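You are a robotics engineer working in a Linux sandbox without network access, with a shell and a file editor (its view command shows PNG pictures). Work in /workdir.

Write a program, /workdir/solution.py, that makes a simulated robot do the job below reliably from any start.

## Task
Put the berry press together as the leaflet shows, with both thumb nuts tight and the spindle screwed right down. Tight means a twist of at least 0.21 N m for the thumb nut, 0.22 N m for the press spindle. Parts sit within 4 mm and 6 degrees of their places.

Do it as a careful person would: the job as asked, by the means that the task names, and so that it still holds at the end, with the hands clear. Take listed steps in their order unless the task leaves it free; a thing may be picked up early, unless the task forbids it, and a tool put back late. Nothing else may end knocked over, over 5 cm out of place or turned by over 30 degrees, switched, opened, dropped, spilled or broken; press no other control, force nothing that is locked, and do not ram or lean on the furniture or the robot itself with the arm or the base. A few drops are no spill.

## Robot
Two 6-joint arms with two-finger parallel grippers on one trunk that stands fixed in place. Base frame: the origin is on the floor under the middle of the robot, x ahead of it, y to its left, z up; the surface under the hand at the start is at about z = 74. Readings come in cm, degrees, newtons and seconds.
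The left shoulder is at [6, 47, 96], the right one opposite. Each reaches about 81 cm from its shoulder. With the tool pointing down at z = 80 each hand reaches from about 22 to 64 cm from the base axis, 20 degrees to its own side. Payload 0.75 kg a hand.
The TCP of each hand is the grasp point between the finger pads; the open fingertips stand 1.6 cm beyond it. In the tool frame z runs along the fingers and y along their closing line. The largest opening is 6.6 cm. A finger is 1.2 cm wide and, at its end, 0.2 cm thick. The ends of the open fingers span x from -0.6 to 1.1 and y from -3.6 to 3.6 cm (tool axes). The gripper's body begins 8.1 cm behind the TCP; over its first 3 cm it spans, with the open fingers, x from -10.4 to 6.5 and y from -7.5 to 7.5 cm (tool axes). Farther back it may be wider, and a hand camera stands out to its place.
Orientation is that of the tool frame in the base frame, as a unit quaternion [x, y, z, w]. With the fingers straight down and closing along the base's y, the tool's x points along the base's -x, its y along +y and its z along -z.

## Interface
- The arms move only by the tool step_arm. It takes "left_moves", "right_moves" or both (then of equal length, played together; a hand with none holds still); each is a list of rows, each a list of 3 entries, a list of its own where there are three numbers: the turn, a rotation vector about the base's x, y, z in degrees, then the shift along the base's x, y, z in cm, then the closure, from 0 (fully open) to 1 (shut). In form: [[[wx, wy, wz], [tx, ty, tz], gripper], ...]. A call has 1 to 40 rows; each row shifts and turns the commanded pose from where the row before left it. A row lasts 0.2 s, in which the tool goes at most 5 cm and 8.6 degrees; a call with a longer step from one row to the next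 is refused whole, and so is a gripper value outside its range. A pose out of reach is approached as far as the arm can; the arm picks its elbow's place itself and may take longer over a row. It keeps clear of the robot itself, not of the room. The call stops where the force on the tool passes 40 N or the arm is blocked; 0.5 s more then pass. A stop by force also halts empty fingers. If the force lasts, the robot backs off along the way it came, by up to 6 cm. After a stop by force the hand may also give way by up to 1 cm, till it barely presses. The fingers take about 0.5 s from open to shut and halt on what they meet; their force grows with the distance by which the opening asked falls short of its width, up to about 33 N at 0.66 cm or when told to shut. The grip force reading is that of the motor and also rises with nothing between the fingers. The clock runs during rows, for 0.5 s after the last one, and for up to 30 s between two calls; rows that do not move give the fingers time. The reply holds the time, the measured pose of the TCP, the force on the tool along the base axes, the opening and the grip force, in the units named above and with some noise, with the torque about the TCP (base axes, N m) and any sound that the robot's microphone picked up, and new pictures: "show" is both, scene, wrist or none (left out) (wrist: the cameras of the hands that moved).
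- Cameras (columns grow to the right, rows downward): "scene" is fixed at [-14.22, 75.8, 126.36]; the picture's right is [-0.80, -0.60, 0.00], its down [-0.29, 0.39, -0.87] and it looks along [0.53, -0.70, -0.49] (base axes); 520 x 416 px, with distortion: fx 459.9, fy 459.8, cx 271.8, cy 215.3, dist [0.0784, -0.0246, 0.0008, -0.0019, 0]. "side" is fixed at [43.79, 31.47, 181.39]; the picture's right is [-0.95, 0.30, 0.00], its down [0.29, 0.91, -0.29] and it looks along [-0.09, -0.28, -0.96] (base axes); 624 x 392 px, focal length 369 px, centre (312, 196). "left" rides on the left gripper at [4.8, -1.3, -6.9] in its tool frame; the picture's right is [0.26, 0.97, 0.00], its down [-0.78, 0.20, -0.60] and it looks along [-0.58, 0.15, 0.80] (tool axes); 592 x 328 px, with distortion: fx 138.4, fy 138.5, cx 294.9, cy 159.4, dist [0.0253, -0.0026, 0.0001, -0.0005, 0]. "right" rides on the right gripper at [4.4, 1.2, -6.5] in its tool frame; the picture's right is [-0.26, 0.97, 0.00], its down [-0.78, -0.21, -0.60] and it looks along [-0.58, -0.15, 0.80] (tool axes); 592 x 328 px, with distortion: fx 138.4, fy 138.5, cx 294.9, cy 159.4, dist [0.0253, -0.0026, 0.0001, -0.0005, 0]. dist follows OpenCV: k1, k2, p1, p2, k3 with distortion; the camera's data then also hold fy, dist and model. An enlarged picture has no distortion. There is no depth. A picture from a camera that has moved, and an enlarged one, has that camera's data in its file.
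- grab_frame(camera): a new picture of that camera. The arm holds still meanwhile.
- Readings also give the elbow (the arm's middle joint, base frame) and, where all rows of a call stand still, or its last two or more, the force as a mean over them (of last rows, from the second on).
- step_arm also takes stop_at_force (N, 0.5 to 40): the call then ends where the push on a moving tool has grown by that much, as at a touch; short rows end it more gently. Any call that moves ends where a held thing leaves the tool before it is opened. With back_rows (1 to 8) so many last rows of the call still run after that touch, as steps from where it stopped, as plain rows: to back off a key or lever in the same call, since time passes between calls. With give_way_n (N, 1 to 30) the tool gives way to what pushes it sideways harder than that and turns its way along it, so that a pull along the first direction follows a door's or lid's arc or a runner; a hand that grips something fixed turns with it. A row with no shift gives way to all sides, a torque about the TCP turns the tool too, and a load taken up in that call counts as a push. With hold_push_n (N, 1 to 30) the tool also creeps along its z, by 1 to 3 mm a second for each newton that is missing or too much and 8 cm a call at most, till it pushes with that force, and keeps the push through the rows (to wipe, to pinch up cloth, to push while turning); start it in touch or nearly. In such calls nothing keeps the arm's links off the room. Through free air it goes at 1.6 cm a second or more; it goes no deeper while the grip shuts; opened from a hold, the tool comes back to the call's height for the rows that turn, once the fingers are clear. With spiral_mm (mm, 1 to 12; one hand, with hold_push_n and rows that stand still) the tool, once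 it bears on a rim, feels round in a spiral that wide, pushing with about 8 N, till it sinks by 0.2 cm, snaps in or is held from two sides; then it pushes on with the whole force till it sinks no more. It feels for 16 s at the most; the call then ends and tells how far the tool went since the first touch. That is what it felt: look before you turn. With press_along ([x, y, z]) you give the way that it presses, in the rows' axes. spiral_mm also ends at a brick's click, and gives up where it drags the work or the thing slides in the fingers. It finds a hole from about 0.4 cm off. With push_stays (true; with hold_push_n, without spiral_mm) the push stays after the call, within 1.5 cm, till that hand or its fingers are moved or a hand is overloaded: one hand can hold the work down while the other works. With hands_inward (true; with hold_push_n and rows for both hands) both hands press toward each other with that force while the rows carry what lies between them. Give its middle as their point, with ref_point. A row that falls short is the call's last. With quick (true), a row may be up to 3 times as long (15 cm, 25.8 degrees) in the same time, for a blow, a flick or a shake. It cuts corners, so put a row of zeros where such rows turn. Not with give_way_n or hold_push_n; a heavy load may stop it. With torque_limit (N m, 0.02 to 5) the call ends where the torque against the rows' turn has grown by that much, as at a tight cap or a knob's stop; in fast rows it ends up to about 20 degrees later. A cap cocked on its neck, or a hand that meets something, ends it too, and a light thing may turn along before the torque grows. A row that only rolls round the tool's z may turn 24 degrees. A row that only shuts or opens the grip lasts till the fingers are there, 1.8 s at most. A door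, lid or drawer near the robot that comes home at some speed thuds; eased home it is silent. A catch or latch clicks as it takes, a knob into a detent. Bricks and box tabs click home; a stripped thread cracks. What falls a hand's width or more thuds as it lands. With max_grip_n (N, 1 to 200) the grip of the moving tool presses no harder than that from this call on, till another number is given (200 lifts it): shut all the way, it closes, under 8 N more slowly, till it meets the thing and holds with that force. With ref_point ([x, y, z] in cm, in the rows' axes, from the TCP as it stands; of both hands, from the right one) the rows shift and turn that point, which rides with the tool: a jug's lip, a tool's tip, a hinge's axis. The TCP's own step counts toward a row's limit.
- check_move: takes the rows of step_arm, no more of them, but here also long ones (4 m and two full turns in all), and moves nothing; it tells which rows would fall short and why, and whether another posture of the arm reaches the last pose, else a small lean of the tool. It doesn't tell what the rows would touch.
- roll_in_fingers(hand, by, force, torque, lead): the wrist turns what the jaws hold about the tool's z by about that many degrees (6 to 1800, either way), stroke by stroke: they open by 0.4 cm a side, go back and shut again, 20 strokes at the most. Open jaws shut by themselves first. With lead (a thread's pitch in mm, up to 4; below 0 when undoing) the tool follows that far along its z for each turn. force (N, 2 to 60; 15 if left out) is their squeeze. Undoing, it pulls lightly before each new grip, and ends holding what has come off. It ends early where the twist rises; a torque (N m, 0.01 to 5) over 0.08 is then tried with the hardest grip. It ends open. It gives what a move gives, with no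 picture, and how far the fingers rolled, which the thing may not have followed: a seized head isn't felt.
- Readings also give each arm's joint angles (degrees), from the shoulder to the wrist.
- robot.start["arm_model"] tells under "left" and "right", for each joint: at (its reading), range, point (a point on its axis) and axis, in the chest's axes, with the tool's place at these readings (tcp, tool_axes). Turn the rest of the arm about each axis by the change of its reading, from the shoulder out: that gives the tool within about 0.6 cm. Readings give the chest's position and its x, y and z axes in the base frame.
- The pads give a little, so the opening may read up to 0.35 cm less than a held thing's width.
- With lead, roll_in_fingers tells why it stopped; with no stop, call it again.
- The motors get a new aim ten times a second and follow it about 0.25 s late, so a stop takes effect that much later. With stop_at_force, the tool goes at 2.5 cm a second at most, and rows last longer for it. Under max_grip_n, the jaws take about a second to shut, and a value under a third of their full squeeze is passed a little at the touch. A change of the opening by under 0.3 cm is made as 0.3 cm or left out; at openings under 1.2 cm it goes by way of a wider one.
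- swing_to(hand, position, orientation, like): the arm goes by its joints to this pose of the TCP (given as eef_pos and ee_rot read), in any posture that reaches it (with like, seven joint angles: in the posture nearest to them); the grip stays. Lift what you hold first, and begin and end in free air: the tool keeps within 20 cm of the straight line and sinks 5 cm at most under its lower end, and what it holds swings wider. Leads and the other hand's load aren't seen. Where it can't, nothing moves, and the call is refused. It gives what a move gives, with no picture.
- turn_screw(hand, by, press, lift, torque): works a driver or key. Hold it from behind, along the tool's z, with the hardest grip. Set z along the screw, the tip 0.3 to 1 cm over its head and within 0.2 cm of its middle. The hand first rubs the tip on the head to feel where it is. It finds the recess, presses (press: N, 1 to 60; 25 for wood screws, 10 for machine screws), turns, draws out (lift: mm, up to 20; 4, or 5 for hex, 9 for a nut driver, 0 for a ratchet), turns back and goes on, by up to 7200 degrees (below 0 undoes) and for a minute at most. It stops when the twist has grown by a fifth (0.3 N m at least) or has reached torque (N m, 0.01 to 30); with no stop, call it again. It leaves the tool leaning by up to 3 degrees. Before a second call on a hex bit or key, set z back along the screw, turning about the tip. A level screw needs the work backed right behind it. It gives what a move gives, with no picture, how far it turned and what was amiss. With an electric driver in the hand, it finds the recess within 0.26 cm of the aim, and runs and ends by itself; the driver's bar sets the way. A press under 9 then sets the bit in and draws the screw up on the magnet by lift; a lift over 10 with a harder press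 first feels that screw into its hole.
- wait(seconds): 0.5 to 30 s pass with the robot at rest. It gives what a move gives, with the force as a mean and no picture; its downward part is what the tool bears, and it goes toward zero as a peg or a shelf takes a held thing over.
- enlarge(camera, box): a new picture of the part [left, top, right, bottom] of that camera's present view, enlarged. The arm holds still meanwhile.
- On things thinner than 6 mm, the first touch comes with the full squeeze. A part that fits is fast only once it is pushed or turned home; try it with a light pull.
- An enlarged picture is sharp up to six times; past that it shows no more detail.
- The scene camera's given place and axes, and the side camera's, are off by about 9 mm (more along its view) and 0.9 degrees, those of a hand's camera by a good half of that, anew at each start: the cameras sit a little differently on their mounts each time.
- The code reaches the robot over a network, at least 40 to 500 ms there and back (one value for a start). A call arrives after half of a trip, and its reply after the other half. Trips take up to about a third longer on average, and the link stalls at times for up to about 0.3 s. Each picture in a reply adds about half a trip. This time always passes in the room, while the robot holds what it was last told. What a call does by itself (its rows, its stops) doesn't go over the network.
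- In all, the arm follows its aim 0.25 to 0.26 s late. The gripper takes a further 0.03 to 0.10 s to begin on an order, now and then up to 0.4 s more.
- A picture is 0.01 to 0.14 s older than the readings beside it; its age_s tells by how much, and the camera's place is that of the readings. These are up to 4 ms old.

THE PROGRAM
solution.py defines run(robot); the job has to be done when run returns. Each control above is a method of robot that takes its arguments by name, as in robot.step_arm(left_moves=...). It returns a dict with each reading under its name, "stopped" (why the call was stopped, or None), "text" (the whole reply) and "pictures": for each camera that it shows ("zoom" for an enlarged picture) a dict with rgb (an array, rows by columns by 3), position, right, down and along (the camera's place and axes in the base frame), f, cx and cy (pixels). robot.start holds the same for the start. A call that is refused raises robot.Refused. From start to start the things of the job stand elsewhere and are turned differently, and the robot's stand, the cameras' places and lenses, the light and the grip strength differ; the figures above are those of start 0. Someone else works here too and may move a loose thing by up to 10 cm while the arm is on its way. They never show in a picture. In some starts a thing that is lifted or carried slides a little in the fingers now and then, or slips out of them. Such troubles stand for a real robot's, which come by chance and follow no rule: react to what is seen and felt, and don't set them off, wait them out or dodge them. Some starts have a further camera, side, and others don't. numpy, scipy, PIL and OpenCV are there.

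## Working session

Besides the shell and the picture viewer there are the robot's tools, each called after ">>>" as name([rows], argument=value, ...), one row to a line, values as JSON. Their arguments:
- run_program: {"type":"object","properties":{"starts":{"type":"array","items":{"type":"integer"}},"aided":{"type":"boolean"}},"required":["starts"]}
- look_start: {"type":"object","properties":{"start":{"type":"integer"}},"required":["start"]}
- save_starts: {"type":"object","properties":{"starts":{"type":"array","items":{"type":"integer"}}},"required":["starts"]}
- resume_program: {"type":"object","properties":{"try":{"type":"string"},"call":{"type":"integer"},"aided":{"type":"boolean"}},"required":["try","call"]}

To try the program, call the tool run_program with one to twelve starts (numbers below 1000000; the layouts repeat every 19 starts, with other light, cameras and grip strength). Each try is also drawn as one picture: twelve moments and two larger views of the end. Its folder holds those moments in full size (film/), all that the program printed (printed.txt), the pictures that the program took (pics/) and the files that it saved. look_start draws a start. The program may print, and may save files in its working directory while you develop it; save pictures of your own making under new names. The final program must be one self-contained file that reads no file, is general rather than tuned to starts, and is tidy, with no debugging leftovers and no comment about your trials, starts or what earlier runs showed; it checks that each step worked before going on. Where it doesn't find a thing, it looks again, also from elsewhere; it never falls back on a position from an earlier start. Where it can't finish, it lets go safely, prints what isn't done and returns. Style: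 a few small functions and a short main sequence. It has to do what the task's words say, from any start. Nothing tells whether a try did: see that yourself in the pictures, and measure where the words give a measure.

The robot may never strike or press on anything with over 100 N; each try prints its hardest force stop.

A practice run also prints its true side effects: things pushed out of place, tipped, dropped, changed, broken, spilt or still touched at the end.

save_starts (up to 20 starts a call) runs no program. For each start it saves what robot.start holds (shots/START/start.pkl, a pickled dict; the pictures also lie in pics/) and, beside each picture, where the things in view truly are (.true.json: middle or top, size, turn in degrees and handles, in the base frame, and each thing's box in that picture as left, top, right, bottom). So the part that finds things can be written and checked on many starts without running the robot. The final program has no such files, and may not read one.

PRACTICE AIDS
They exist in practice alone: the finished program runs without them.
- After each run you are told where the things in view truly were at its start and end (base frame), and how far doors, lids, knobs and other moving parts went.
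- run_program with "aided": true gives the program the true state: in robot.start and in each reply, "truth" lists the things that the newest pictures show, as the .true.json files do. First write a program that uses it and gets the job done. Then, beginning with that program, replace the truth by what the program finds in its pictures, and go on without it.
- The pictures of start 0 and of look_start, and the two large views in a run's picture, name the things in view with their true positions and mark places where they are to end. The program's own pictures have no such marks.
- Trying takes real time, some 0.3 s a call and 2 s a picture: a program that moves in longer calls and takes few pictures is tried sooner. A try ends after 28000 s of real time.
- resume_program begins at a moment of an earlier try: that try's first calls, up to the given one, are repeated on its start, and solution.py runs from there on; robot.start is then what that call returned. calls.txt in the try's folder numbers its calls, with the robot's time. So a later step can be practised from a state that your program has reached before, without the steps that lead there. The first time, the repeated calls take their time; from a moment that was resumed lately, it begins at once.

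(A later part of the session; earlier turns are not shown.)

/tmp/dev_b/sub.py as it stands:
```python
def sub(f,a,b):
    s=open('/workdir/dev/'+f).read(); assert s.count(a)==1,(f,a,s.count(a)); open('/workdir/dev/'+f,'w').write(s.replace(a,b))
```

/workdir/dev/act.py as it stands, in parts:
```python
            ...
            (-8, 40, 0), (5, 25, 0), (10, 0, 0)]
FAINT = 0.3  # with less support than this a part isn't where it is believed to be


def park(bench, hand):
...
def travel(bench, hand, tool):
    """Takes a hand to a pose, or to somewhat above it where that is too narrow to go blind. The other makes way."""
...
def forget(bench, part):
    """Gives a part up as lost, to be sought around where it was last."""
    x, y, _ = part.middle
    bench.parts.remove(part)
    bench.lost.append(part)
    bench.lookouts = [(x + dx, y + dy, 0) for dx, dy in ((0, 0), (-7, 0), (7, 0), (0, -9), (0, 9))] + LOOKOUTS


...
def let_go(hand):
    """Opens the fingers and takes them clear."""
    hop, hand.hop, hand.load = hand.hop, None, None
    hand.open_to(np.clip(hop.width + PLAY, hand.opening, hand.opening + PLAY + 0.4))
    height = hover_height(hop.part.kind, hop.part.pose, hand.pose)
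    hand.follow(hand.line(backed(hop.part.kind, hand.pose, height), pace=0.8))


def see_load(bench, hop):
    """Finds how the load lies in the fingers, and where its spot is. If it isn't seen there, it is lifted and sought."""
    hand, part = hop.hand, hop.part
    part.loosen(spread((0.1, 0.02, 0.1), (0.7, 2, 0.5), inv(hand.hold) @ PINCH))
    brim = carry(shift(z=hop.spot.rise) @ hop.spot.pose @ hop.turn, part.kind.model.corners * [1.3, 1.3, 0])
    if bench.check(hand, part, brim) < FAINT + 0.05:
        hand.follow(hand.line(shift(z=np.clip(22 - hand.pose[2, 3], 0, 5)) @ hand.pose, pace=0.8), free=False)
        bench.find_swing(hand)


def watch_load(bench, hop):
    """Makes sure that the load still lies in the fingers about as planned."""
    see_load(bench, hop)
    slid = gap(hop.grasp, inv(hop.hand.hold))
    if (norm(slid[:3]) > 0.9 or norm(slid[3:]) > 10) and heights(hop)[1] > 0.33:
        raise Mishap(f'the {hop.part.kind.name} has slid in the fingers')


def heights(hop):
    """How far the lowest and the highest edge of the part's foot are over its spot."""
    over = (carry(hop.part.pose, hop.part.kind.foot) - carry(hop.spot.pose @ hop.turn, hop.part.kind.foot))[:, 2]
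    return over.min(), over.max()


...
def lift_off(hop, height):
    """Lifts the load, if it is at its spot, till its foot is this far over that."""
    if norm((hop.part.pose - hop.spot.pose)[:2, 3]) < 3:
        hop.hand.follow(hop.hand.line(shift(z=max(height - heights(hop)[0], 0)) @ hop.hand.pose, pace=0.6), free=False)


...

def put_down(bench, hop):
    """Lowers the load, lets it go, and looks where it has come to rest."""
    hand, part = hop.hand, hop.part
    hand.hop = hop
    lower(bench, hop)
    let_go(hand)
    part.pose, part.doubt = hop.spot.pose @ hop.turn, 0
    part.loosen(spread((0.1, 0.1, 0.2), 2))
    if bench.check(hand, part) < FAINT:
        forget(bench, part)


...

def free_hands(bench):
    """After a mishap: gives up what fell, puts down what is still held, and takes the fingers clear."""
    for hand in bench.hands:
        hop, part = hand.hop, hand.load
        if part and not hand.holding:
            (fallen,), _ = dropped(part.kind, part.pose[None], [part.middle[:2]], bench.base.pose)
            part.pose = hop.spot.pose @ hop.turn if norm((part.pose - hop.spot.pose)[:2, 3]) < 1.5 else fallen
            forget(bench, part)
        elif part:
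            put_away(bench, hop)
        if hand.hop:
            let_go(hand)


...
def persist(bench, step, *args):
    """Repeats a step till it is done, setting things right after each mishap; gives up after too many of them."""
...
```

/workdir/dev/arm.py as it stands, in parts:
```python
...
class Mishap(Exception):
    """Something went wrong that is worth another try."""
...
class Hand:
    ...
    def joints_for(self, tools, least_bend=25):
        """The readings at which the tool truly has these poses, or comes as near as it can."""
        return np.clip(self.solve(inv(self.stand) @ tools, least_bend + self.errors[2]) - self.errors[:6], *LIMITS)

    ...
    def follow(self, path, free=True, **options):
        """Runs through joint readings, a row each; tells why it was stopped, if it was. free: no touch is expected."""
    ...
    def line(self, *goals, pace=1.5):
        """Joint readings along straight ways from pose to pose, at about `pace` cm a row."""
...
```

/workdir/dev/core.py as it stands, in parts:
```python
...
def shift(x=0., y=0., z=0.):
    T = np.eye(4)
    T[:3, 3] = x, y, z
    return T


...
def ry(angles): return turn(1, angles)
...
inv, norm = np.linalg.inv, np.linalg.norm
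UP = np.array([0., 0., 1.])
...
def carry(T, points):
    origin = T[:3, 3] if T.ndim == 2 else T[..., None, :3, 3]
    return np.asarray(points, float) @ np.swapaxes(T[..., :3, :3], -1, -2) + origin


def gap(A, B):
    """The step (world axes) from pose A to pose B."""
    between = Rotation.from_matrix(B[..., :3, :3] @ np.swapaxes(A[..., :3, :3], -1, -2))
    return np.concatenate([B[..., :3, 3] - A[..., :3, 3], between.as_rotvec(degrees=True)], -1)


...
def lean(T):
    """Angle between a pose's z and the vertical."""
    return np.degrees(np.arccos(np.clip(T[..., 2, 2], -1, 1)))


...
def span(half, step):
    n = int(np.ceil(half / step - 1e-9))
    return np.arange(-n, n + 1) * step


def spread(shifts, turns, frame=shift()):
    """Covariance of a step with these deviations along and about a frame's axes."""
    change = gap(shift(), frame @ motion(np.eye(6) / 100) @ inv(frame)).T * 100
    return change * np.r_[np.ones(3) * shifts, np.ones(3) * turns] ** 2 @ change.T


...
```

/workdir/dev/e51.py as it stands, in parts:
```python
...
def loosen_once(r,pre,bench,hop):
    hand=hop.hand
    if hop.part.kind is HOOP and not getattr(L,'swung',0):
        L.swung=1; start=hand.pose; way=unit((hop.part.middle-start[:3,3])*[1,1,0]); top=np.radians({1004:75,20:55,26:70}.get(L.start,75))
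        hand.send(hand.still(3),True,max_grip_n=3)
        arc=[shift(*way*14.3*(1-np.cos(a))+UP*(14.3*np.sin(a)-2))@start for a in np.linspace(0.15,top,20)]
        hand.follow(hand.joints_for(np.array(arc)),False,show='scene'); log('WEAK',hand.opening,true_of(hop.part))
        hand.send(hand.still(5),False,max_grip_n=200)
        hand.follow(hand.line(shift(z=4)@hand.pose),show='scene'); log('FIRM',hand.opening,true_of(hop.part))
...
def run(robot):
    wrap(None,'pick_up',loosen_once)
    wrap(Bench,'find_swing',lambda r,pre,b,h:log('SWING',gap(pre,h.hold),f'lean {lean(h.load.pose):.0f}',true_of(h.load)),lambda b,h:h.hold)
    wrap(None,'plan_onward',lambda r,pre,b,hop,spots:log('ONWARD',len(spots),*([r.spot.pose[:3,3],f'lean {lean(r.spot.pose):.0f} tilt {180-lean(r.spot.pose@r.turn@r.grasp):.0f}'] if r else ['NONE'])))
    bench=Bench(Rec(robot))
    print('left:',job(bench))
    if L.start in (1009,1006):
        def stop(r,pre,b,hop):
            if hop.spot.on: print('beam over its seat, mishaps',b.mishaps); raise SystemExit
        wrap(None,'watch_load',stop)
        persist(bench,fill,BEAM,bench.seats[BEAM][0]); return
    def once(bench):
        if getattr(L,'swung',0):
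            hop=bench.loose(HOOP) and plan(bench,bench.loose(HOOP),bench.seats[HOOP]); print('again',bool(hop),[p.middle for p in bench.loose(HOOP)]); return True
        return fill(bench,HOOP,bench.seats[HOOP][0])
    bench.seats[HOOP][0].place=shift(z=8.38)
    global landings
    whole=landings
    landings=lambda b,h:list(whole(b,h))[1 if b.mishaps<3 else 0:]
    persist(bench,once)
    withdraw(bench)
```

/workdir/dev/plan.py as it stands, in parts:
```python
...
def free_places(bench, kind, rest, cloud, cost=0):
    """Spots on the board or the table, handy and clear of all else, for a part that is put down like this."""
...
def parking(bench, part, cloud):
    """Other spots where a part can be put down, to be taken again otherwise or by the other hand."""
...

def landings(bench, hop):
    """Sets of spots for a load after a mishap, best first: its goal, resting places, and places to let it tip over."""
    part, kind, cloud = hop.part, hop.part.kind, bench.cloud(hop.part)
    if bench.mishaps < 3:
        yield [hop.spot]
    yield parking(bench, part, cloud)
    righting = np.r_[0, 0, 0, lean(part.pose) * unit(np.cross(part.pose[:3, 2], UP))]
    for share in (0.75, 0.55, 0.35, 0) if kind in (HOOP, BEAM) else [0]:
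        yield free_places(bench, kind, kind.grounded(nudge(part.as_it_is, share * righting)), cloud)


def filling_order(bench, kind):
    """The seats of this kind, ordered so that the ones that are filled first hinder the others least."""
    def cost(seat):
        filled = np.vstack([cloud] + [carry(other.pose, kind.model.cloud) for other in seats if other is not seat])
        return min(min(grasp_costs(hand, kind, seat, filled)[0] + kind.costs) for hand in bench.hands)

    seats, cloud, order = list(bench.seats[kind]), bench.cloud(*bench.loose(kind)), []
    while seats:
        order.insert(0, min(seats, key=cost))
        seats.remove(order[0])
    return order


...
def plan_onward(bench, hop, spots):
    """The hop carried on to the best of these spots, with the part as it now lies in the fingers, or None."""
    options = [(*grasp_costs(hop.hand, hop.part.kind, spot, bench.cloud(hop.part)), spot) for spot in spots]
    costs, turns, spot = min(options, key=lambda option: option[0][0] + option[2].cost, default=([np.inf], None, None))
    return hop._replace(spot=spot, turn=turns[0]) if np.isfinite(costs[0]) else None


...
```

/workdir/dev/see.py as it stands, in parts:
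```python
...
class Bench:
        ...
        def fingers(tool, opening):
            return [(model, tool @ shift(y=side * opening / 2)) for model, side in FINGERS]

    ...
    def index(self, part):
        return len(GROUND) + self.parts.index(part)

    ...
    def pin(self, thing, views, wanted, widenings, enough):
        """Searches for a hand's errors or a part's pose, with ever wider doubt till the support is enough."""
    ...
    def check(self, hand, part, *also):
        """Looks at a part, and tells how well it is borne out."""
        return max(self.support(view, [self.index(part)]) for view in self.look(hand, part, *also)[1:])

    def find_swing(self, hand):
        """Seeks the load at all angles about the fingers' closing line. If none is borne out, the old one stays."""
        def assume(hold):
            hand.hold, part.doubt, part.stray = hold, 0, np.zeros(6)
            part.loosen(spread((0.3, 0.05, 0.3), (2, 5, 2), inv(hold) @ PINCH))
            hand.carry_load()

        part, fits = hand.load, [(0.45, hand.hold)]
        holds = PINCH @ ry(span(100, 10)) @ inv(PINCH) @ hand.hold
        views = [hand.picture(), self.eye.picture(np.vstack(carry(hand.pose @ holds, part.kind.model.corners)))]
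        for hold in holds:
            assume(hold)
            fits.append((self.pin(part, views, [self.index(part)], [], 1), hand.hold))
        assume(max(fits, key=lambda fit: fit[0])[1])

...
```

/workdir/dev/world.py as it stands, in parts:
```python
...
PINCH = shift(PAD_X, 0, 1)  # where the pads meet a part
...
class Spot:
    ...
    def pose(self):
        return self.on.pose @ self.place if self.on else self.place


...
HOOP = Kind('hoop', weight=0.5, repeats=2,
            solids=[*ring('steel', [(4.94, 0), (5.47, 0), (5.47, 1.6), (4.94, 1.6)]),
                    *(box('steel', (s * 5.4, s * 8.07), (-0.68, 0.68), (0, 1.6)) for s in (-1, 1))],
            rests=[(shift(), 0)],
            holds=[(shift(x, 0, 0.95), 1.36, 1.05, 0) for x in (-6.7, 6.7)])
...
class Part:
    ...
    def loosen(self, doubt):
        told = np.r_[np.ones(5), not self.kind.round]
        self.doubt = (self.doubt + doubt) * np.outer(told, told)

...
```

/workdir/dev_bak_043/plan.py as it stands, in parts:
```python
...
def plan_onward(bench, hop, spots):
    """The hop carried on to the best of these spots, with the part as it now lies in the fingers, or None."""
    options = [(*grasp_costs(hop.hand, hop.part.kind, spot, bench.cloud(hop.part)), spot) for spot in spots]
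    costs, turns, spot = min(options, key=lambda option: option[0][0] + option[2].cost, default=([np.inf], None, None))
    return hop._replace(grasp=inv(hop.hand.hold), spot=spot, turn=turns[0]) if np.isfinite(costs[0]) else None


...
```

View /tmp/m.png

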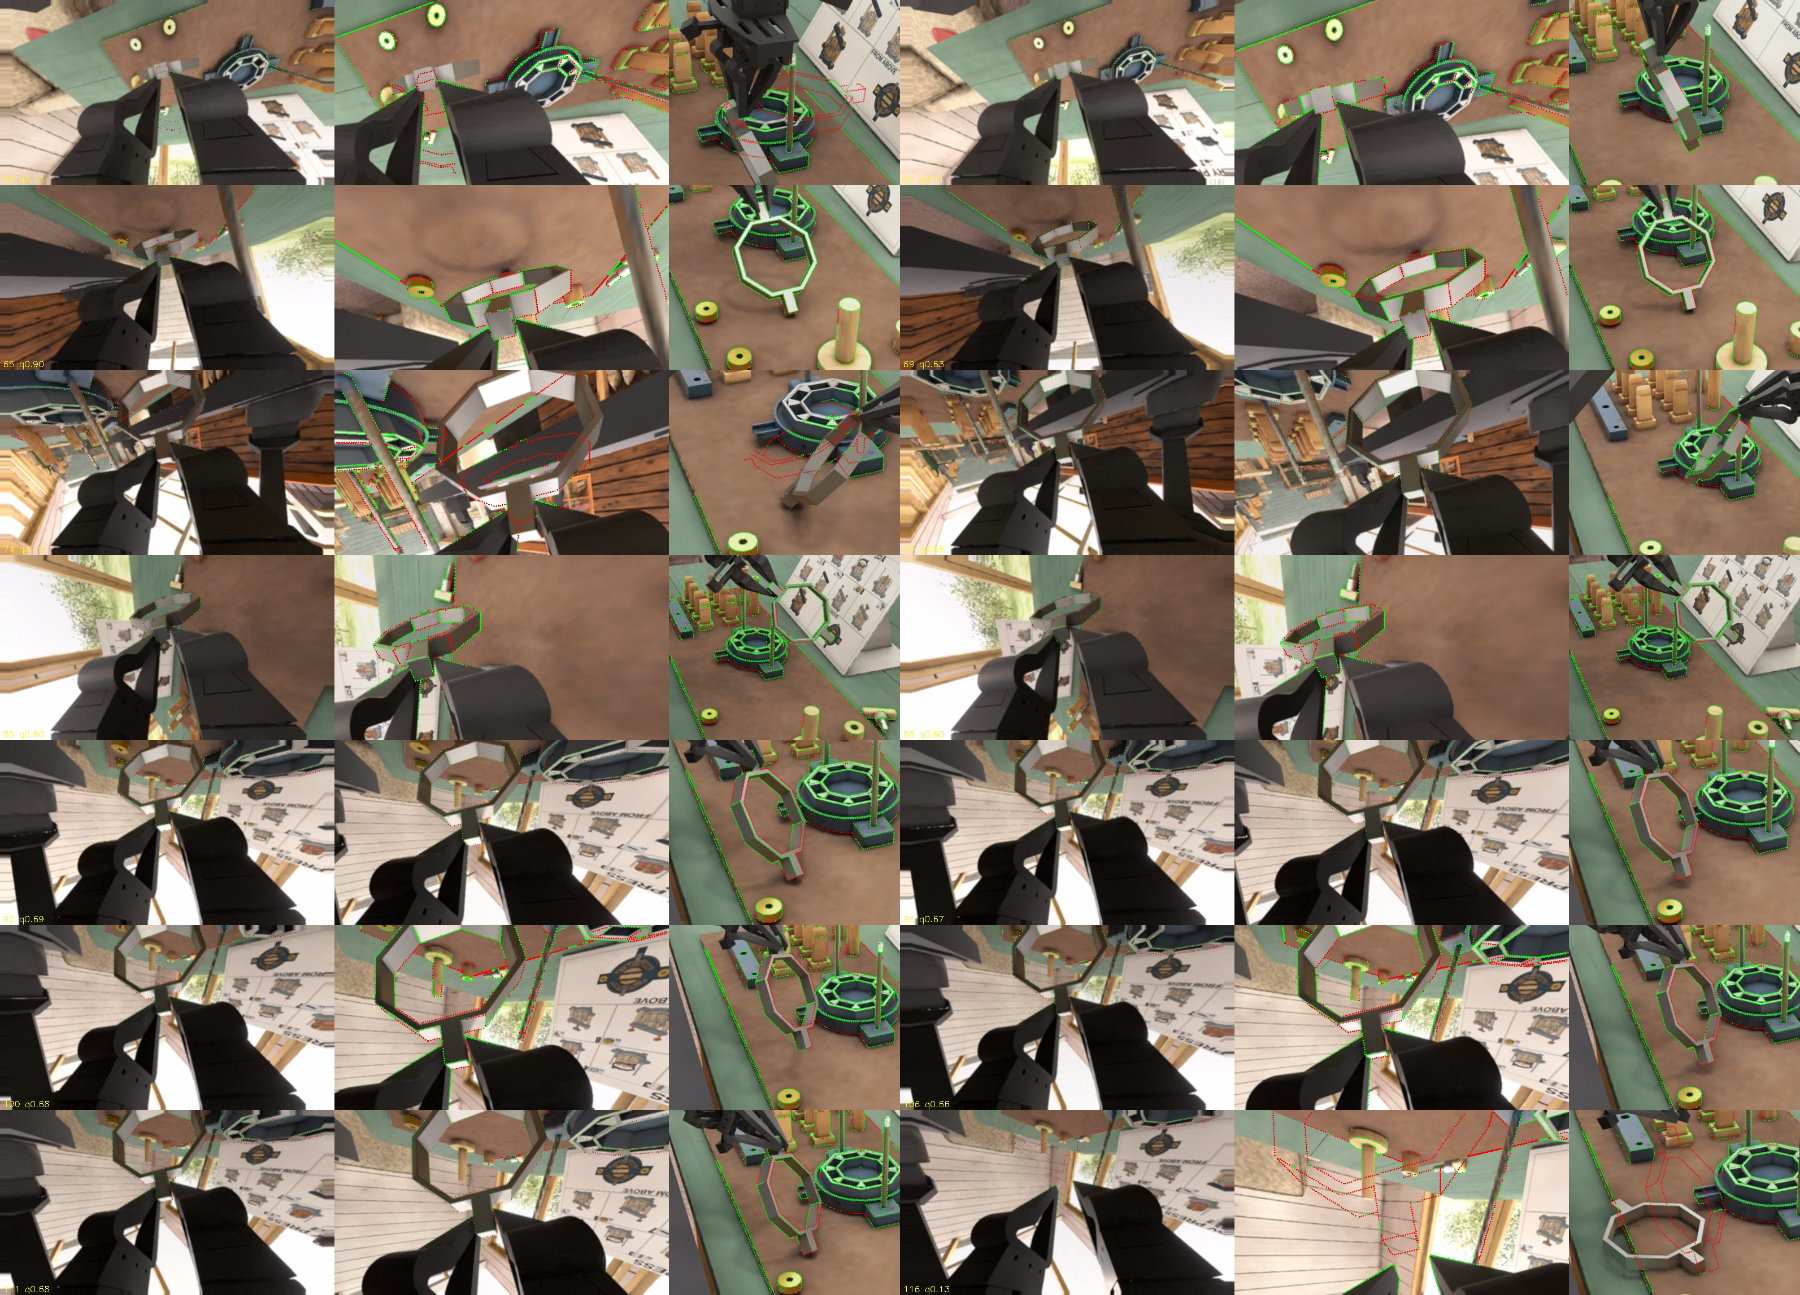

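```bash
cd /workdir/dev; python - <<'E'
from sub import sub
import re
s=open('plan.py').read()
a=s.index('def landings('); b=s.index('def filling_order(')
s=s[:a]+s[b:]
s=s.replace("return hop._replace(spot=spot, turn=turns[0]) if","return hop._replace(grasp=inv(hop.hand.hold), spot=spot, turn=turns[0]) if")
open('plan.py','w').write(s)
s=open('act.py').read()
a=s.index('def see_load('); b=s.index('def heights(')
s=s[:a]+'''def see_load(bench, hop):
    """Finds how the load lies in the fingers, and where its spot is. Tells how well the load is borne out."""
    hand, part = hop.hand, hop.part
    part.loosen(spread((0.1, 0.02, 0.1), (0.7, 2, 0.5), inv(hand.hold) @ PINCH))
    brim = carry(shift(z=hop.spot.rise) @ hop.spot.pose @ hop.turn, part.kind.model.corners * [1.3, 1.3, 0])
    return bench.check(hand, part, brim)


def watch_load(bench, hop, needed=FAINT):
    """Makes sure that the load still lies in the fingers about as planned, unless it is down already."""
    support, slid = see_load(bench, hop), gap(hop.grasp, inv(hop.hand.hold))
    if (support < needed or norm(slid[:3]) > 0.9 or norm(slid[3:]) > 10) and heights(hop)[1] > 0.33:
        raise Mishap(f'the {hop.part.kind.name} has slid in the fingers')


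'''+s[b:]
a=s.index('def put_down('); b=s.index('def free_hands(')
s=s[:a]+'''def lay_flat(bench, hop):
    """Lays down a hoop that may hang from its lug: the far lug first, about which it then turns in the fingers."""
    hand, flat = hop.hand, hop.spot.pose @ hop.grasp
    across = 2.15 * (hop.spot.pose - flat @ PINCH)[:3, 3] * [1, 1, 0]
    angles = np.radians(np.linspace(min(lean(hop.part.pose) + 25, 85), 2, 25))
    arc = np.array([shift(*(1 - np.cos(a)) * across + np.sin(a) * norm(across) * UP) @ flat for a in angles])
    travel(bench, hand, shift(z=2) @ arc[0])
    hand.follow(np.vstack([hand.line(arc[0], pace=0.8), hand.joints_for(arc)]), free=False)


def put_down(bench, hop, bring=lower):
    """Brings the load onto its spot, lets it go, and looks where it has come to rest."""
    hand, part = hop.hand, hop.part
    hand.hop = hop
    bring(bench, hop)
    let_go(hand)
    part.pose, part.doubt = hop.spot.pose @ hop.turn, 0
    part.loosen(spread((0.1, 0.1, 0.2), 2))
    if bench.check(hand, part) < FAINT:
        forget(bench, part)


def put_away(bench, hop):
    """Puts down a load after a mishap: where it was to go, else on a free spot, at the worst where it came from."""
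    hand, part, cloud = hop.hand, hop.part, bench.cloud(hop.part)
    lift_off(hop, hop.spot.rise + 2)
    if see_load(bench, hop) < CLEAR:
        hand.follow(hand.line(shift(z=np.clip(22 - hand.pose[2, 3], 0, 5)) @ hand.pose, pace=0.8), free=False)
        bench.find_swing(hand)
    back = hop._replace(spot=hop.source, turn=shift())
    if part.kind is HOOP:
        return put_down(bench, back, lay_flat)
    onward = (bench.mishaps < 3 and plan_onward(bench, hop, [hop.spot])
              or plan_onward(bench, hop, parking(bench, part, cloud))
              or plan_onward(bench, hop, free_places(bench, part.kind, part.as_it_is, cloud)))
    put_down(bench, onward or back._replace(grasp=inv(hand.hold)))


'''+s[b:]
s=s.replace('''FAINT = 0.3  # with less support than this a part isn't where it is believed to be
''','''FAINT = 0.3   # with less support than this a part isn't where it is believed to be
CLEAR = 0.58  # with more than this it surely is
''')
s=s.replace('''            watch_load(bench, hop)
    put_down(bench, hop)''','''            watch_load(bench, hop, CLEAR - 0.1 * bench.mishaps)
    put_down(bench, hop)''')
open('act.py','w').write(s)
sub('see.py','''        for hold in holds:
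            assume(hold)
            fits.append((self.pin(part, views, [self.index(part)], [], 1), hand.hold))
''','''        for angle, hold in zip(angles, holds):
            assume(hold)
            fits.append((self.pin(part, views, [self.index(part)], [], 1) + 0.15 * (angle == 0), hand.hold))
''')
sub('see.py','''        part, fits = hand.load, [(0.45, hand.hold)]
        holds = PINCH @ ry(span(100, 10)) @''','''        part, angles, fits = hand.load, span(100, 10), [(0.45, hand.hold)]
        holds = PINCH @ ry(angles) @''')
s=open('e51.py').read()
a=s.index("    global landings"); b=s.index("    persist(bench,once)")
s=s[:a]+s[b:]
s=s.replace("{1004:75,20:55,26:70}","{1004:85,20:55,26:70,22:30}")
open('e51.py','w').write(s)
E
cd ..; ./build.sh core.py world.py arm.py plan.py see.py act.py main.py lab.py job.py e51.py && python solution.py && echo ok
```

```text
ok
```

>>> run_program(starts=[1004,22,33,26], aided=true)

```text
start 1004: the program ran to its end; ended at 137 s after 69 calls; force stops 0; side effects: none; picture: runs/051_start1004/film.png
truly, at the start (base frame, cm): oak stave middle [37.5, 4.0, 79.3], turned -90.0 degrees; oak stave middle [37.5, 9.5, 79.3], turned -90.0 degrees; oak stave middle [37.5, 15.0, 79.3], turned -90.0 degrees; oak stave middle [37.5, 20.5, 79.3], turned -90.0 degrees; oak stave middle [44.5, 4.0, 79.3], turned -90.0 degrees; oak stave middle [44.5, 9.5, 79.3], turned -90.0 degrees; oak stave middle [44.5, 15.0, 79.3], turned -90.0 degrees; oak stave middle [44.5, 20.5, 79.3], turned -90.0 degrees; basket hoop middle [40.5, -33.5, 76.0], turned -90.0 degrees; press ram middle [41.0, -46.0, 79.9], turned -90.0 degrees; press beam middle [31.7, 10.3, 76.2], turned -90.0 degrees; hollow post middle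 [52.5, 7.0, 80.7], turned -90.0 degrees; hollow post middle [52.5, 15.0, 80.7], turned -90.0 degrees; thumb nut middle [28.0, -31.7, 76.0], turned -74.0 degrees; thumb nut middle [29.2, -41.5, 76.0], turned 101.0 degrees; press spindle middle [58.2, -43.4, 75.4], turned 153.0 degrees
truly, at the end (base frame, cm): oak stave middle [37.5, 4.0, 79.3], turned -90.0 degrees; oak stave middle [37.5, 9.5, 79.3], turned -90.0 degrees; oak stave middle [37.5, 15.0, 79.3], turned -90.0 degrees; oak stave middle [37.5, 20.5, 79.3], turned -90.0 degrees; oak stave middle [44.5, 4.0, 79.3], turned -90.0 degrees; oak stave middle [44.5, 9.5, 79.3], turned -90.0 degrees; oak stave middle [44.5, 15.0, 79.3], turned -90.0 degrees; oak stave middle [44.5, 20.5, 79.3], turned -90.0 degrees; basket hoop middle [40.2, -33.6, 76.0], turned -90.0 degrees; press ram middle [41.0, -46.0, 79.9], turned -90.0 degrees; press beam middle [31.7, 10.3, 76.2], turned -90.0 degrees; hollow post middle [52.5, 7.0, 80.7], turned -90.0 degrees; hollow post middle [52.5, 15.0, 80.7], turned -90.0 degrees; thumb nut middle [28.0, -31.7, 76.0], turned -74.0 degrees; thumb nut middle [29.2, -41.5, 76.0], turned 101.0 degrees; press spindle middle [58.2, -43.4, 75.4], turned 153.0 degrees
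left: until
Trying again: the hoop has slid in the fingers
again True [array([ -4.79, -20.64,   0.84])]

start 22: the program ran to its end; ended at 120 s after 70 calls; force stops 0; side effects: none; picture: runs/051_start22/film.png
truly, at the start (base frame, cm): oak stave middle [32.5, 9.0, 79.3], turned -90.0 degrees; oak stave middle [32.5, 14.5, 79.3], turned -90.0 degrees; oak stave middle [32.5, 20.0, 79.3], turned -90.0 degrees; oak stave middle [32.5, 25.5, 79.3], turned -90.0 degrees; oak stave middle [39.5, 9.0, 79.3], turned -90.0 degrees; oak stave middle [39.5, 14.5, 79.3], turned -90.0 degrees; oak stave middle [39.5, 20.0, 79.3], turned -90.0 degrees; oak stave middle [39.5, 25.5, 79.3], turned -90.0 degrees; basket hoop middle [35.5, -28.5, 76.0], turned -90.0 degrees; press ram middle [32.4, -40.2, 79.9], turned 7.0 degrees; press beam middle [22.7, 10.2, 76.2], turned 81.0 degrees; hollow post middle [47.5, 12.0, 80.7], turned -90.0 degrees; hollow post middle [47.5, 20.0, 80.7], turned -90.0 degrees; thumb nut middle [23.6, -21.7, 76.0], turned 96.0 degrees; thumb nut middle [22.3, -40.4, 76.0], turned -139.0 degrees; press spindle middle [50.2, -36.7, 76.3], turned -113.0 degrees
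truly, at the end (base frame, cm): oak stave middle [32.5, 9.0, 79.3], turned -90.0 degrees; oak stave middle [32.5, 14.5, 79.3], turned -90.0 degrees; oak stave middle [32.5, 20.0, 79.3], turned -90.0 degrees; oak stave middle [32.5, 25.5, 79.3], turned -90.0 degrees; oak stave middle [39.5, 9.0, 79.3], turned -90.0 degrees; oak stave middle [39.5, 14.5, 79.3], turned -90.0 degrees; oak stave middle [39.5, 20.0, 79.3], turned -90.0 degrees; oak stave middle [39.5, 25.5, 79.3], turned -90.0 degrees; basket hoop middle [35.4, -28.4, 76.0], turned -90.0 degrees; press ram middle [32.4, -40.2, 79.9], turned 7.0 degrees; press beam middle [22.7, 10.2, 76.2], turned 81.0 degrees; hollow post middle [47.5, 12.0, 80.7], turned -90.0 degrees; hollow post middle [47.5, 20.0, 80.7], turned -90.0 degrees; thumb nut middle [23.6, -21.7, 76.0], turned 96.0 degrees; thumb nut middle [22.3, -40.4, 76.0], turned -139.0 degrees; press spindle middle [50.1, -36.8, 76.3], turned -113.0 degrees
left: until
Trying again: the hoop has slid in the fingers
again True [array([ -4.63, -20.42,   0.78])]

start 33: the program ran to its end; ended at 338 s after 230 calls; force stops 1, the hardest at 46 N; side effects: none; picture: runs/051_start33/film.png
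truly, at the start (base frame, cm): oak stave middle [47.5, 19.0, 79.3], turned -90.0 degrees; oak stave middle [47.5, 24.5, 79.3], turned -90.0 degrees; oak stave middle [47.5, 30.0, 79.3], turned -90.0 degrees; oak stave middle [47.5, 35.5, 79.3], turned -90.0 degrees; oak stave middle [54.5, 19.0, 79.3], turned -90.0 degrees; oak stave middle [54.5, 24.5, 79.3], turned -90.0 degrees; oak stave middle [54.5, 30.0, 79.3], turned -90.0 degrees; oak stave middle [54.5, 35.5, 79.3], turned -90.0 degrees; basket hoop middle [50.5, -18.5, 76.0], turned -90.0 degrees; press ram middle [48.1, -33.8, 79.9], turned 150.0 degrees; press beam middle [36.7, 15.2, 76.2], turned -84.0 degrees; hollow post middle [62.5, 22.0, 80.7], turned -90.0 degrees; hollow post middle [62.5, 30.0, 80.7], turned -90.0 degrees; thumb nut middle [34.7, -19.8, 75.0], turned -93.0 degrees; thumb nut middle [36.6, -30.5, 76.0], turned -132.0 degrees; press spindle middle [65.7, -27.4, 76.6], turned 122.0 degrees
truly, at the end (base frame, cm): oak stave middle [47.4, 19.0, 79.3], turned -90.0 degrees; oak stave middle [47.4, 24.5, 79.3], turned -90.0 degrees; oak stave middle [47.4, 30.0, 79.3], turned -90.0 degrees; oak stave middle [47.4, 35.5, 79.3], turned -90.0 degrees; oak stave middle [54.4, 19.0, 79.3], turned -90.0 degrees; oak stave middle [54.4, 24.5, 79.3], turned -90.0 degrees; oak stave middle [54.4, 30.0, 79.3], turned -90.0 degrees; oak stave middle [54.4, 35.5, 79.3], turned -90.0 degrees; basket hoop middle [41.0, -18.4, 76.0], turned -93.0 degrees; press ram middle [48.0, -33.8, 79.9], turned 150.0 degrees; press beam middle [49.4, 50.1, 75.0], turned 30.0 degrees; hollow post middle [62.4, 22.0, 80.7], turned -90.0 degrees; hollow post middle [62.4, 30.0, 80.7], turned -90.0 degrees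; thumb nut middle [32.5, -21.5, 74.8], turned -156.0 degrees; thumb nut middle [36.5, -30.5, 76.0], turned -132.0 degrees; press spindle middle [65.7, -27.3, 76.5], turned 122.0 degrees
left: until
Trying again: the hoop has slid in the fingers
again True [array([-13.98, -20.4 ,   0.81])]

start 26: the program ran to its end; ended at 166 s after 98 calls; force stops 0; side effects: none; picture: runs/051_start26/film.png
truly, at the start (base frame, cm): oak stave middle [37.5, 24.0, 79.3], turned -90.0 degrees; oak stave middle [37.5, 29.5, 79.3], turned -90.0 degrees; oak stave middle [37.5, 35.0, 79.3], turned -90.0 degrees; oak stave middle [37.5, 40.5, 79.3], turned -90.0 degrees; oak stave middle [44.5, 24.0, 79.3], turned -90.0 degrees; oak stave middle [44.5, 29.5, 79.3], turned -90.0 degrees; oak stave middle [44.5, 35.0, 79.3], turned -90.0 degrees; oak stave middle [44.5, 40.5, 79.3], turned -90.0 degrees; basket hoop middle [40.5, -13.5, 76.0], turned -90.0 degrees; press ram middle [27.3, -34.0, 79.5], turned -119.0 degrees; press beam middle [34.8, 47.0, 75.9], turned 172.0 degrees; hollow post middle [52.5, 27.0, 80.7], turned -90.0 degrees; hollow post middle [52.5, 35.0, 80.7], turned -90.0 degrees; thumb nut middle [28.9, -8.5, 76.0], turned -132.0 degrees; thumb nut middle [32.3, -22.9, 76.0], turned 45.0 degrees; press spindle middle [51.7, -23.7, 76.3], turned -147.0 degrees
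truly, at the end (base frame, cm): oak stave middle [37.5, 24.0, 79.3], turned -90.0 degrees; oak stave middle [37.5, 29.5, 79.3], turned -90.0 degrees; oak stave middle [37.5, 35.0, 79.3], turned -90.0 degrees; oak stave middle [37.5, 40.5, 79.3], turned -90.0 degrees; oak stave middle [44.5, 24.0, 79.3], turned -90.0 degrees; oak stave middle [44.5, 29.5, 79.3], turned -90.0 degrees; oak stave middle [44.5, 35.0, 79.3], turned -90.0 degrees; oak stave middle [44.5, 40.5, 79.3], turned -90.0 degrees; basket hoop middle [46.8, -11.7, 76.0], turned -90.0 degrees; press ram middle [27.3, -34.0, 79.5], turned -119.0 degrees; press beam middle [34.8, 47.0, 75.9], turned 172.0 degrees; hollow post middle [52.5, 27.0, 80.7], turned -90.0 degrees; hollow post middle [52.5, 35.0, 80.7], turned -90.0 degrees; thumb nut middle [28.9, -8.5, 76.0], turned -132.0 degrees; thumb nut middle [32.3, -22.9, 76.0], turned 45.0 degrees; press spindle middle [51.8, -23.6, 76.3], turned -147.0 degrees
left: until
Trying again: the hoop has slid in the fingers
again True [array([ -4.47, -20.52,   0.81])]
```

```bash
cd /workdir; for s in 1004 22 33 26; do echo == $s; grep -A200 WEAK runs/051_start$s/log.txt | grep -v "pin hoop\|CHECK" | sed -E 's/hand \[[^]]*\]//; s/ base \[.*//; s/ M \[.*//' | cut -c1-190 | head -24; done
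```

```text
== 1004
[49 96s] WEAK 1.41 true-est [-6.13 -0.12 -6.84] tilt 79 yaw -90.0
[51 100s]   follow 3 miss [-0.14 -0.03 -0.43 -0.15  0.68  0.16] F [ 2.4  1.  -8.2]
[51 100s] FIRM 1.38 true-est [-6.19 -0.22 -6.74] tilt 79 yaw -90.0
[52 103s]   follow 9 miss [-0.34 -0.18 -0.49 -0.59  1.07 -0.19] F [ 8.3  3.8 -2.3]
[55 103s] look r b0.62 q0.22  hoop [-0.29 -0.13  0.15  0.85  0.4  -0.53] at [ -5.29 -20.91  17.16] lean 1.8 true-est [-6.01  0.01 -6.76] tilt 80 yaw -90.0
[55 103s] MISHAP the hoop has slid in the fingers
[58 103s] look r b0.62 q0.24  hoop [-0.06  0.05  0.1   0.75  0.33  0.11] at [ -5.35 -20.87  17.27] lean 2.3 true-est [-5.95 -0.03 -6.87] tilt 80 yaw -90.0
[59 113s]   follow 5 miss [-0.01  0.12 -0.08  0.18 -0.3   0.44] F [ 1.6  0.9 -8. ]
[61 113s] SWING [ 6.62  0.02  6.28  0.93 77.52 -1.44] lean 79 true-est [-0.01 -0.04 -0.05] tilt 80 yaw -90.0
[62 120s]   follow 9 miss [-0.1  -0.04 -0.41 -0.09  0.36  0.1 ] F [-8.2 -2.3 -2.9]
[63 126s]   follow 27 miss [ 0.   -0.07  0.25  0.08 -0.25  0.03] F [-2.6 -1.8 11.6]
[64 128s]   open 2.16 -> 2.18 F0.1 [ 0.04  0.01  0.01  0.   -0.12 -0.  ]
[65 130s]   follow 4 miss [ 0.3   0.19  0.15  0.2  -0.48 -0.03] F [ 0.4 -0.  -6.8]
[68 130s] look r b0.75 q0.68  hoop [-0.25 -0.09 -0.   -0.05 -0.17 -0.14] at [ -4.79 -20.64   0.84] lean 0.3 true-est [-0.01  0.04 -0.04] tilt 0 yaw -90.0
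[68 130s] PLAN hoop [ -4.79 -20.64   0.84] right 1.36 tilt 0>0 to [-0.01 -0.04  8.38] [46. 41. 76.  1. 62. 44.]
[68 130s] DONE once  mishaps 1 cpu 36 rss 418
[69 137s]   follow 14 miss [-0.34 -0.24 -0.14 -0.25  0.64  0.2 ] F [ 1.6  0.4 -4.5]
== 22
[53 91s] WEAK 1.39 true-est [-0.89  0.06 -3.19] tilt 28 yaw -90.0
[55 95s]   follow 3 miss [-0.17 -0.04 -0.26 -0.12  0.2   0.04] F [ 0.5  0.8 -9.2]
[55 95s] FIRM 1.35 true-est [-0.81 -0.07 -3.14] tilt 28 yaw -91.0
[56 97s]   follow 6 miss [-0.24 -0.29 -0.25 -0.52  0.53  0.09] F [ 1.6  1.1 -8.2]
[59 97s] look r b0.59 q0.84  hoop [-1.21 -0.1  -3.05  0.14 27.68 -0.27] at [ -5.72 -20.87  14.2 ] lean 28.6 true-est [ 0.02 -0.03  0.  ] tilt 29 yaw -90.0
[59 97s] MISHAP the hoop has slid in the fingers
[62 97s] look r b0.61 q0.86  hoop [ 0.03  0.02  0.05  0.03 -0.05 -0.01] at [ -5.69 -20.85  14.25] lean 28.6 true-est [-0.01 -0.05  0.05] tilt 29 yaw -90.0
[63 104s]   follow 6 miss [-0.32 -0.14 -0.46 -0.65  1.16 -0.13] F [-6.1 -3.5 -1.7]
[64 110s]   follow 27 miss [ 0.04 -0.05 -0.02  0.03 -0.27 -0.44] F [0.7 0.9 3.8]
[65 112s]   open 2.16 -> 2.15 F0.1 [ 0.07  0.02 -0.03  0.   -0.    0.  ]
[66 114s]   follow 4 miss [ 0.18  0.13 -0.21 -0.02 -0.14  0.2 ] F [-0.3  0.1 -6.6]
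[69 114s] look r b0.63 q0.86  hoop [-0.12  0.05 -0.01 -0.16 -0.31 -0.4 ] at [ -4.63 -20.42   0.78] lean 0.2 true-est [0.03 0.02 0.02] tilt 0 yaw -90.0
[69 114s] PLAN hoop [ -4.63 -20.42   0.78] right 1.36 tilt 0>0 to [-0.01  0.01  8.38] [  56.   42.   75.   -2.   63. -122.]
[69 114s] DONE once  mishaps 1 cpu 36 rss 315
[70 120s]   follow 15 miss [-0.21 -0.29  0.04 -0.18  0.41 -0.36] F [ 1.2  0.3 -4.6]
== 33
[202 296s] WEAK 1.39 true-est [-4.87 -0.16 -6.4 ] tilt 67 yaw -90.0
[204 300s]   follow 3 miss [-0.24 -0.23 -0.74 -0.53  0.71 -0.27] F [ 2.3  1.2 -8.3]
[204 300s] FIRM 1.36 true-est [-4.94 -0.18 -6.36] tilt 67 yaw -91.0
[205 302s]   follow 8 miss [-0.24 -0.03 -0.53 -0.73  1.12  0.08] F [ 8.5  8.2 -4.3]
[208 302s] look r b0.57 q0.33  hoop [-0.13  0.53  2.22 15.07 -2.36  2.84] at [ -4.91 -19.99  19.48] lean 14.6 true-est [-4.69 -0.51 -8.58] tilt 67 yaw -90.0
[208 302s] MISHAP the hoop has slid in the fingers
[211 302s] look r b0.62 q0.31  hoop [-0.09 -0.04  0.13 -0.93  1.1  -0.1 ] at [ -4.99 -20.01  19.62] lean 13.6 true-est [-4.71 -0.49 -8.72] tilt 67 yaw -90.0
[212 308s]   follow 5 miss [-0.07  0.06 -0.44 -0.25  0.19 -0.03] F [ 1.8  1.8 -8.6]
[214 308s] SWING [0. 0. 0. 0. 0. 0.] lean 13 true-est [-4.74 -0.55 -8.73] tilt 68 yaw -90.0
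[215 313s]   follow 7 miss [ 0.03  0.74  2.01  0.3  -2.32  2.11] F [-11.5  -6.7  23.5]
[216 316s] STOPPED stopped in row 14 (right hand): the force on the tool passed its limit at 46 N (the readings are from after the stop); the commanded pose is now the measured one
[217 318s]   follow 31 miss [ 5.11  0.03 12.77  3.14 -6.85  0.78] F [-2.8 -2.3  2. ]
[218 319s]   open 2.16 -> 2.17 F0.1 [-0.03  0.05  0.04  0.55  0.13 -0.54]
[219 322s]   follow 10 miss [ 0.01  0.24  0.81  1.37 -0.73 -0.65] F [ 1.7  1.4 -5.5]
[222 322s] look r b0.62 q0.04  hoop [-0.  0.  0.  0. -0. -0.] at [ -4.59 -20.28   0.86] lean 0.2 true-est [-9.41 -0.12 -0.06] tilt 0 yaw -93.0
[222 322s] FORGET hoop [ -4.59 -20.28   0.86] true-est [-9.41 -0.12 -0.06] tilt 0 yaw -93.0
[223 328s]   follow 13 miss [ 0.04 -0.16 -0.31  0.3   0.55  0.04] F [-8.6 -5.5 -2.6]
[224 329s]   open 6.60 -> 6.61 F0.1 [-0.05 -0.03 -0.   -0.15  0.22  0.05]
[225 329s] look r b0.58 q0.00 
[229 329s] identify hoop q0.68 [-13.98 -20.4    0.81] lean 0 true-est [-0.02  0.   -0.01] tilt 0 yaw -93.0
[229 329s] PLAN hoop [-13.98 -20.4    0.81] right 1.36 tilt 30>30 to [-14.11   5.64   8.41] [ 70.  66.  35. -28.  73.  78.]
[229 329s] DONE once  mishaps 1 cpu 73 rss 351
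[230 338s]   follow 20 miss [-0.14 -0.06  0.06  0.33 -0.05  0.04] F [7.5 0.1 3.8]
== 26
[78 131s] WEAK 1.39 true-est [ 4.06 -0.06 -6.2 ] tilt 62 yaw -90.0
[80 134s]   follow 3 miss [ 0.01  0.03 -0.37 -0.47  0.56 -0.05] F [ 2.3  2.  -7.9]
[80 134s] FIRM 1.36 true-est [ 4.01 -0.14 -6.31] tilt 62 yaw -90.0
[81 137s]   follow 7 miss [-0.13 -0.22 -0.83 -0.7   0.74 -0.01] F [-12.3  -9.2  -4.8]
[84 137s] look r b0.75 q0.18  hoop [ 0.1  -0.13  0.02  0.3  -1.3   0.65] at [ -4.51 -20.9   17.14] lean 0.7 true-est [ 3.91 -0.   -6.34] tilt 62 yaw -90.0
[84 137s] MISHAP the hoop has slid in the fingers
[87 137s] look r b0.74 q0.27  hoop [ 0.25  0.03 -0.03 -0.57  0.45 -0.22] at [ -4.25 -20.86  17.11] lean 0.9 true-est [ 3.75 -0.04 -6.31] tilt 62 yaw -90.0
[88 143s]   follow 5 miss [-0.13 -0.14 -0.57 -0.43  0.68  0.03] F [-8.9 -7.4 -6.5]
[90 143s] SWING [ -4.47   0.09   5.78  -0.54 -61.7    0.52] lean 61 true-est [ 0.07  0.06 -0.06] tilt 61 yaw -90.0
[91 149s]   follow 9 miss [-0.12 -0.08 -0.29 -0.95  0.6  -0.31] F [ 9.1  9.8 -3.1]
[92 156s]   follow 28 miss [-0.04 -0.11 -0.15  0.36  0.33 -0.47] F [-10.6  -8.5   6. ]
[93 157s]   open 2.16 -> 2.16 F0.1 [-0.02  0.14 -0.03  0.34  0.12 -0.  ]
[94 159s]   follow 5 miss [-0.16  0.05 -0.36  0.22  0.11  0.09] F [ 1.8  2.  -6.1]
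[97 159s] look r b0.68 q0.71  hoop [ 0.04  0.   -0.02 -0.09  0.04 -0.28] at [ -4.47 -20.52   0.81] lean 0.1 true-est [-0.03  0.02 -0.01] tilt 0 yaw -91.0
[97 159s] PLAN hoop [ -4.47 -20.52   0.81] right 1.36 tilt 0>0 to [ -6. -18.   0.] [ 54.  58.  63.   1.  61. -66.]
[97 159s] DONE once  mishaps 1 cpu 43 rss 387
[98 166s]   follow 18 miss [-0.1  -0.29  0.12  0.02  0.3  -0.23] F [7.8 0.  2.3]
```

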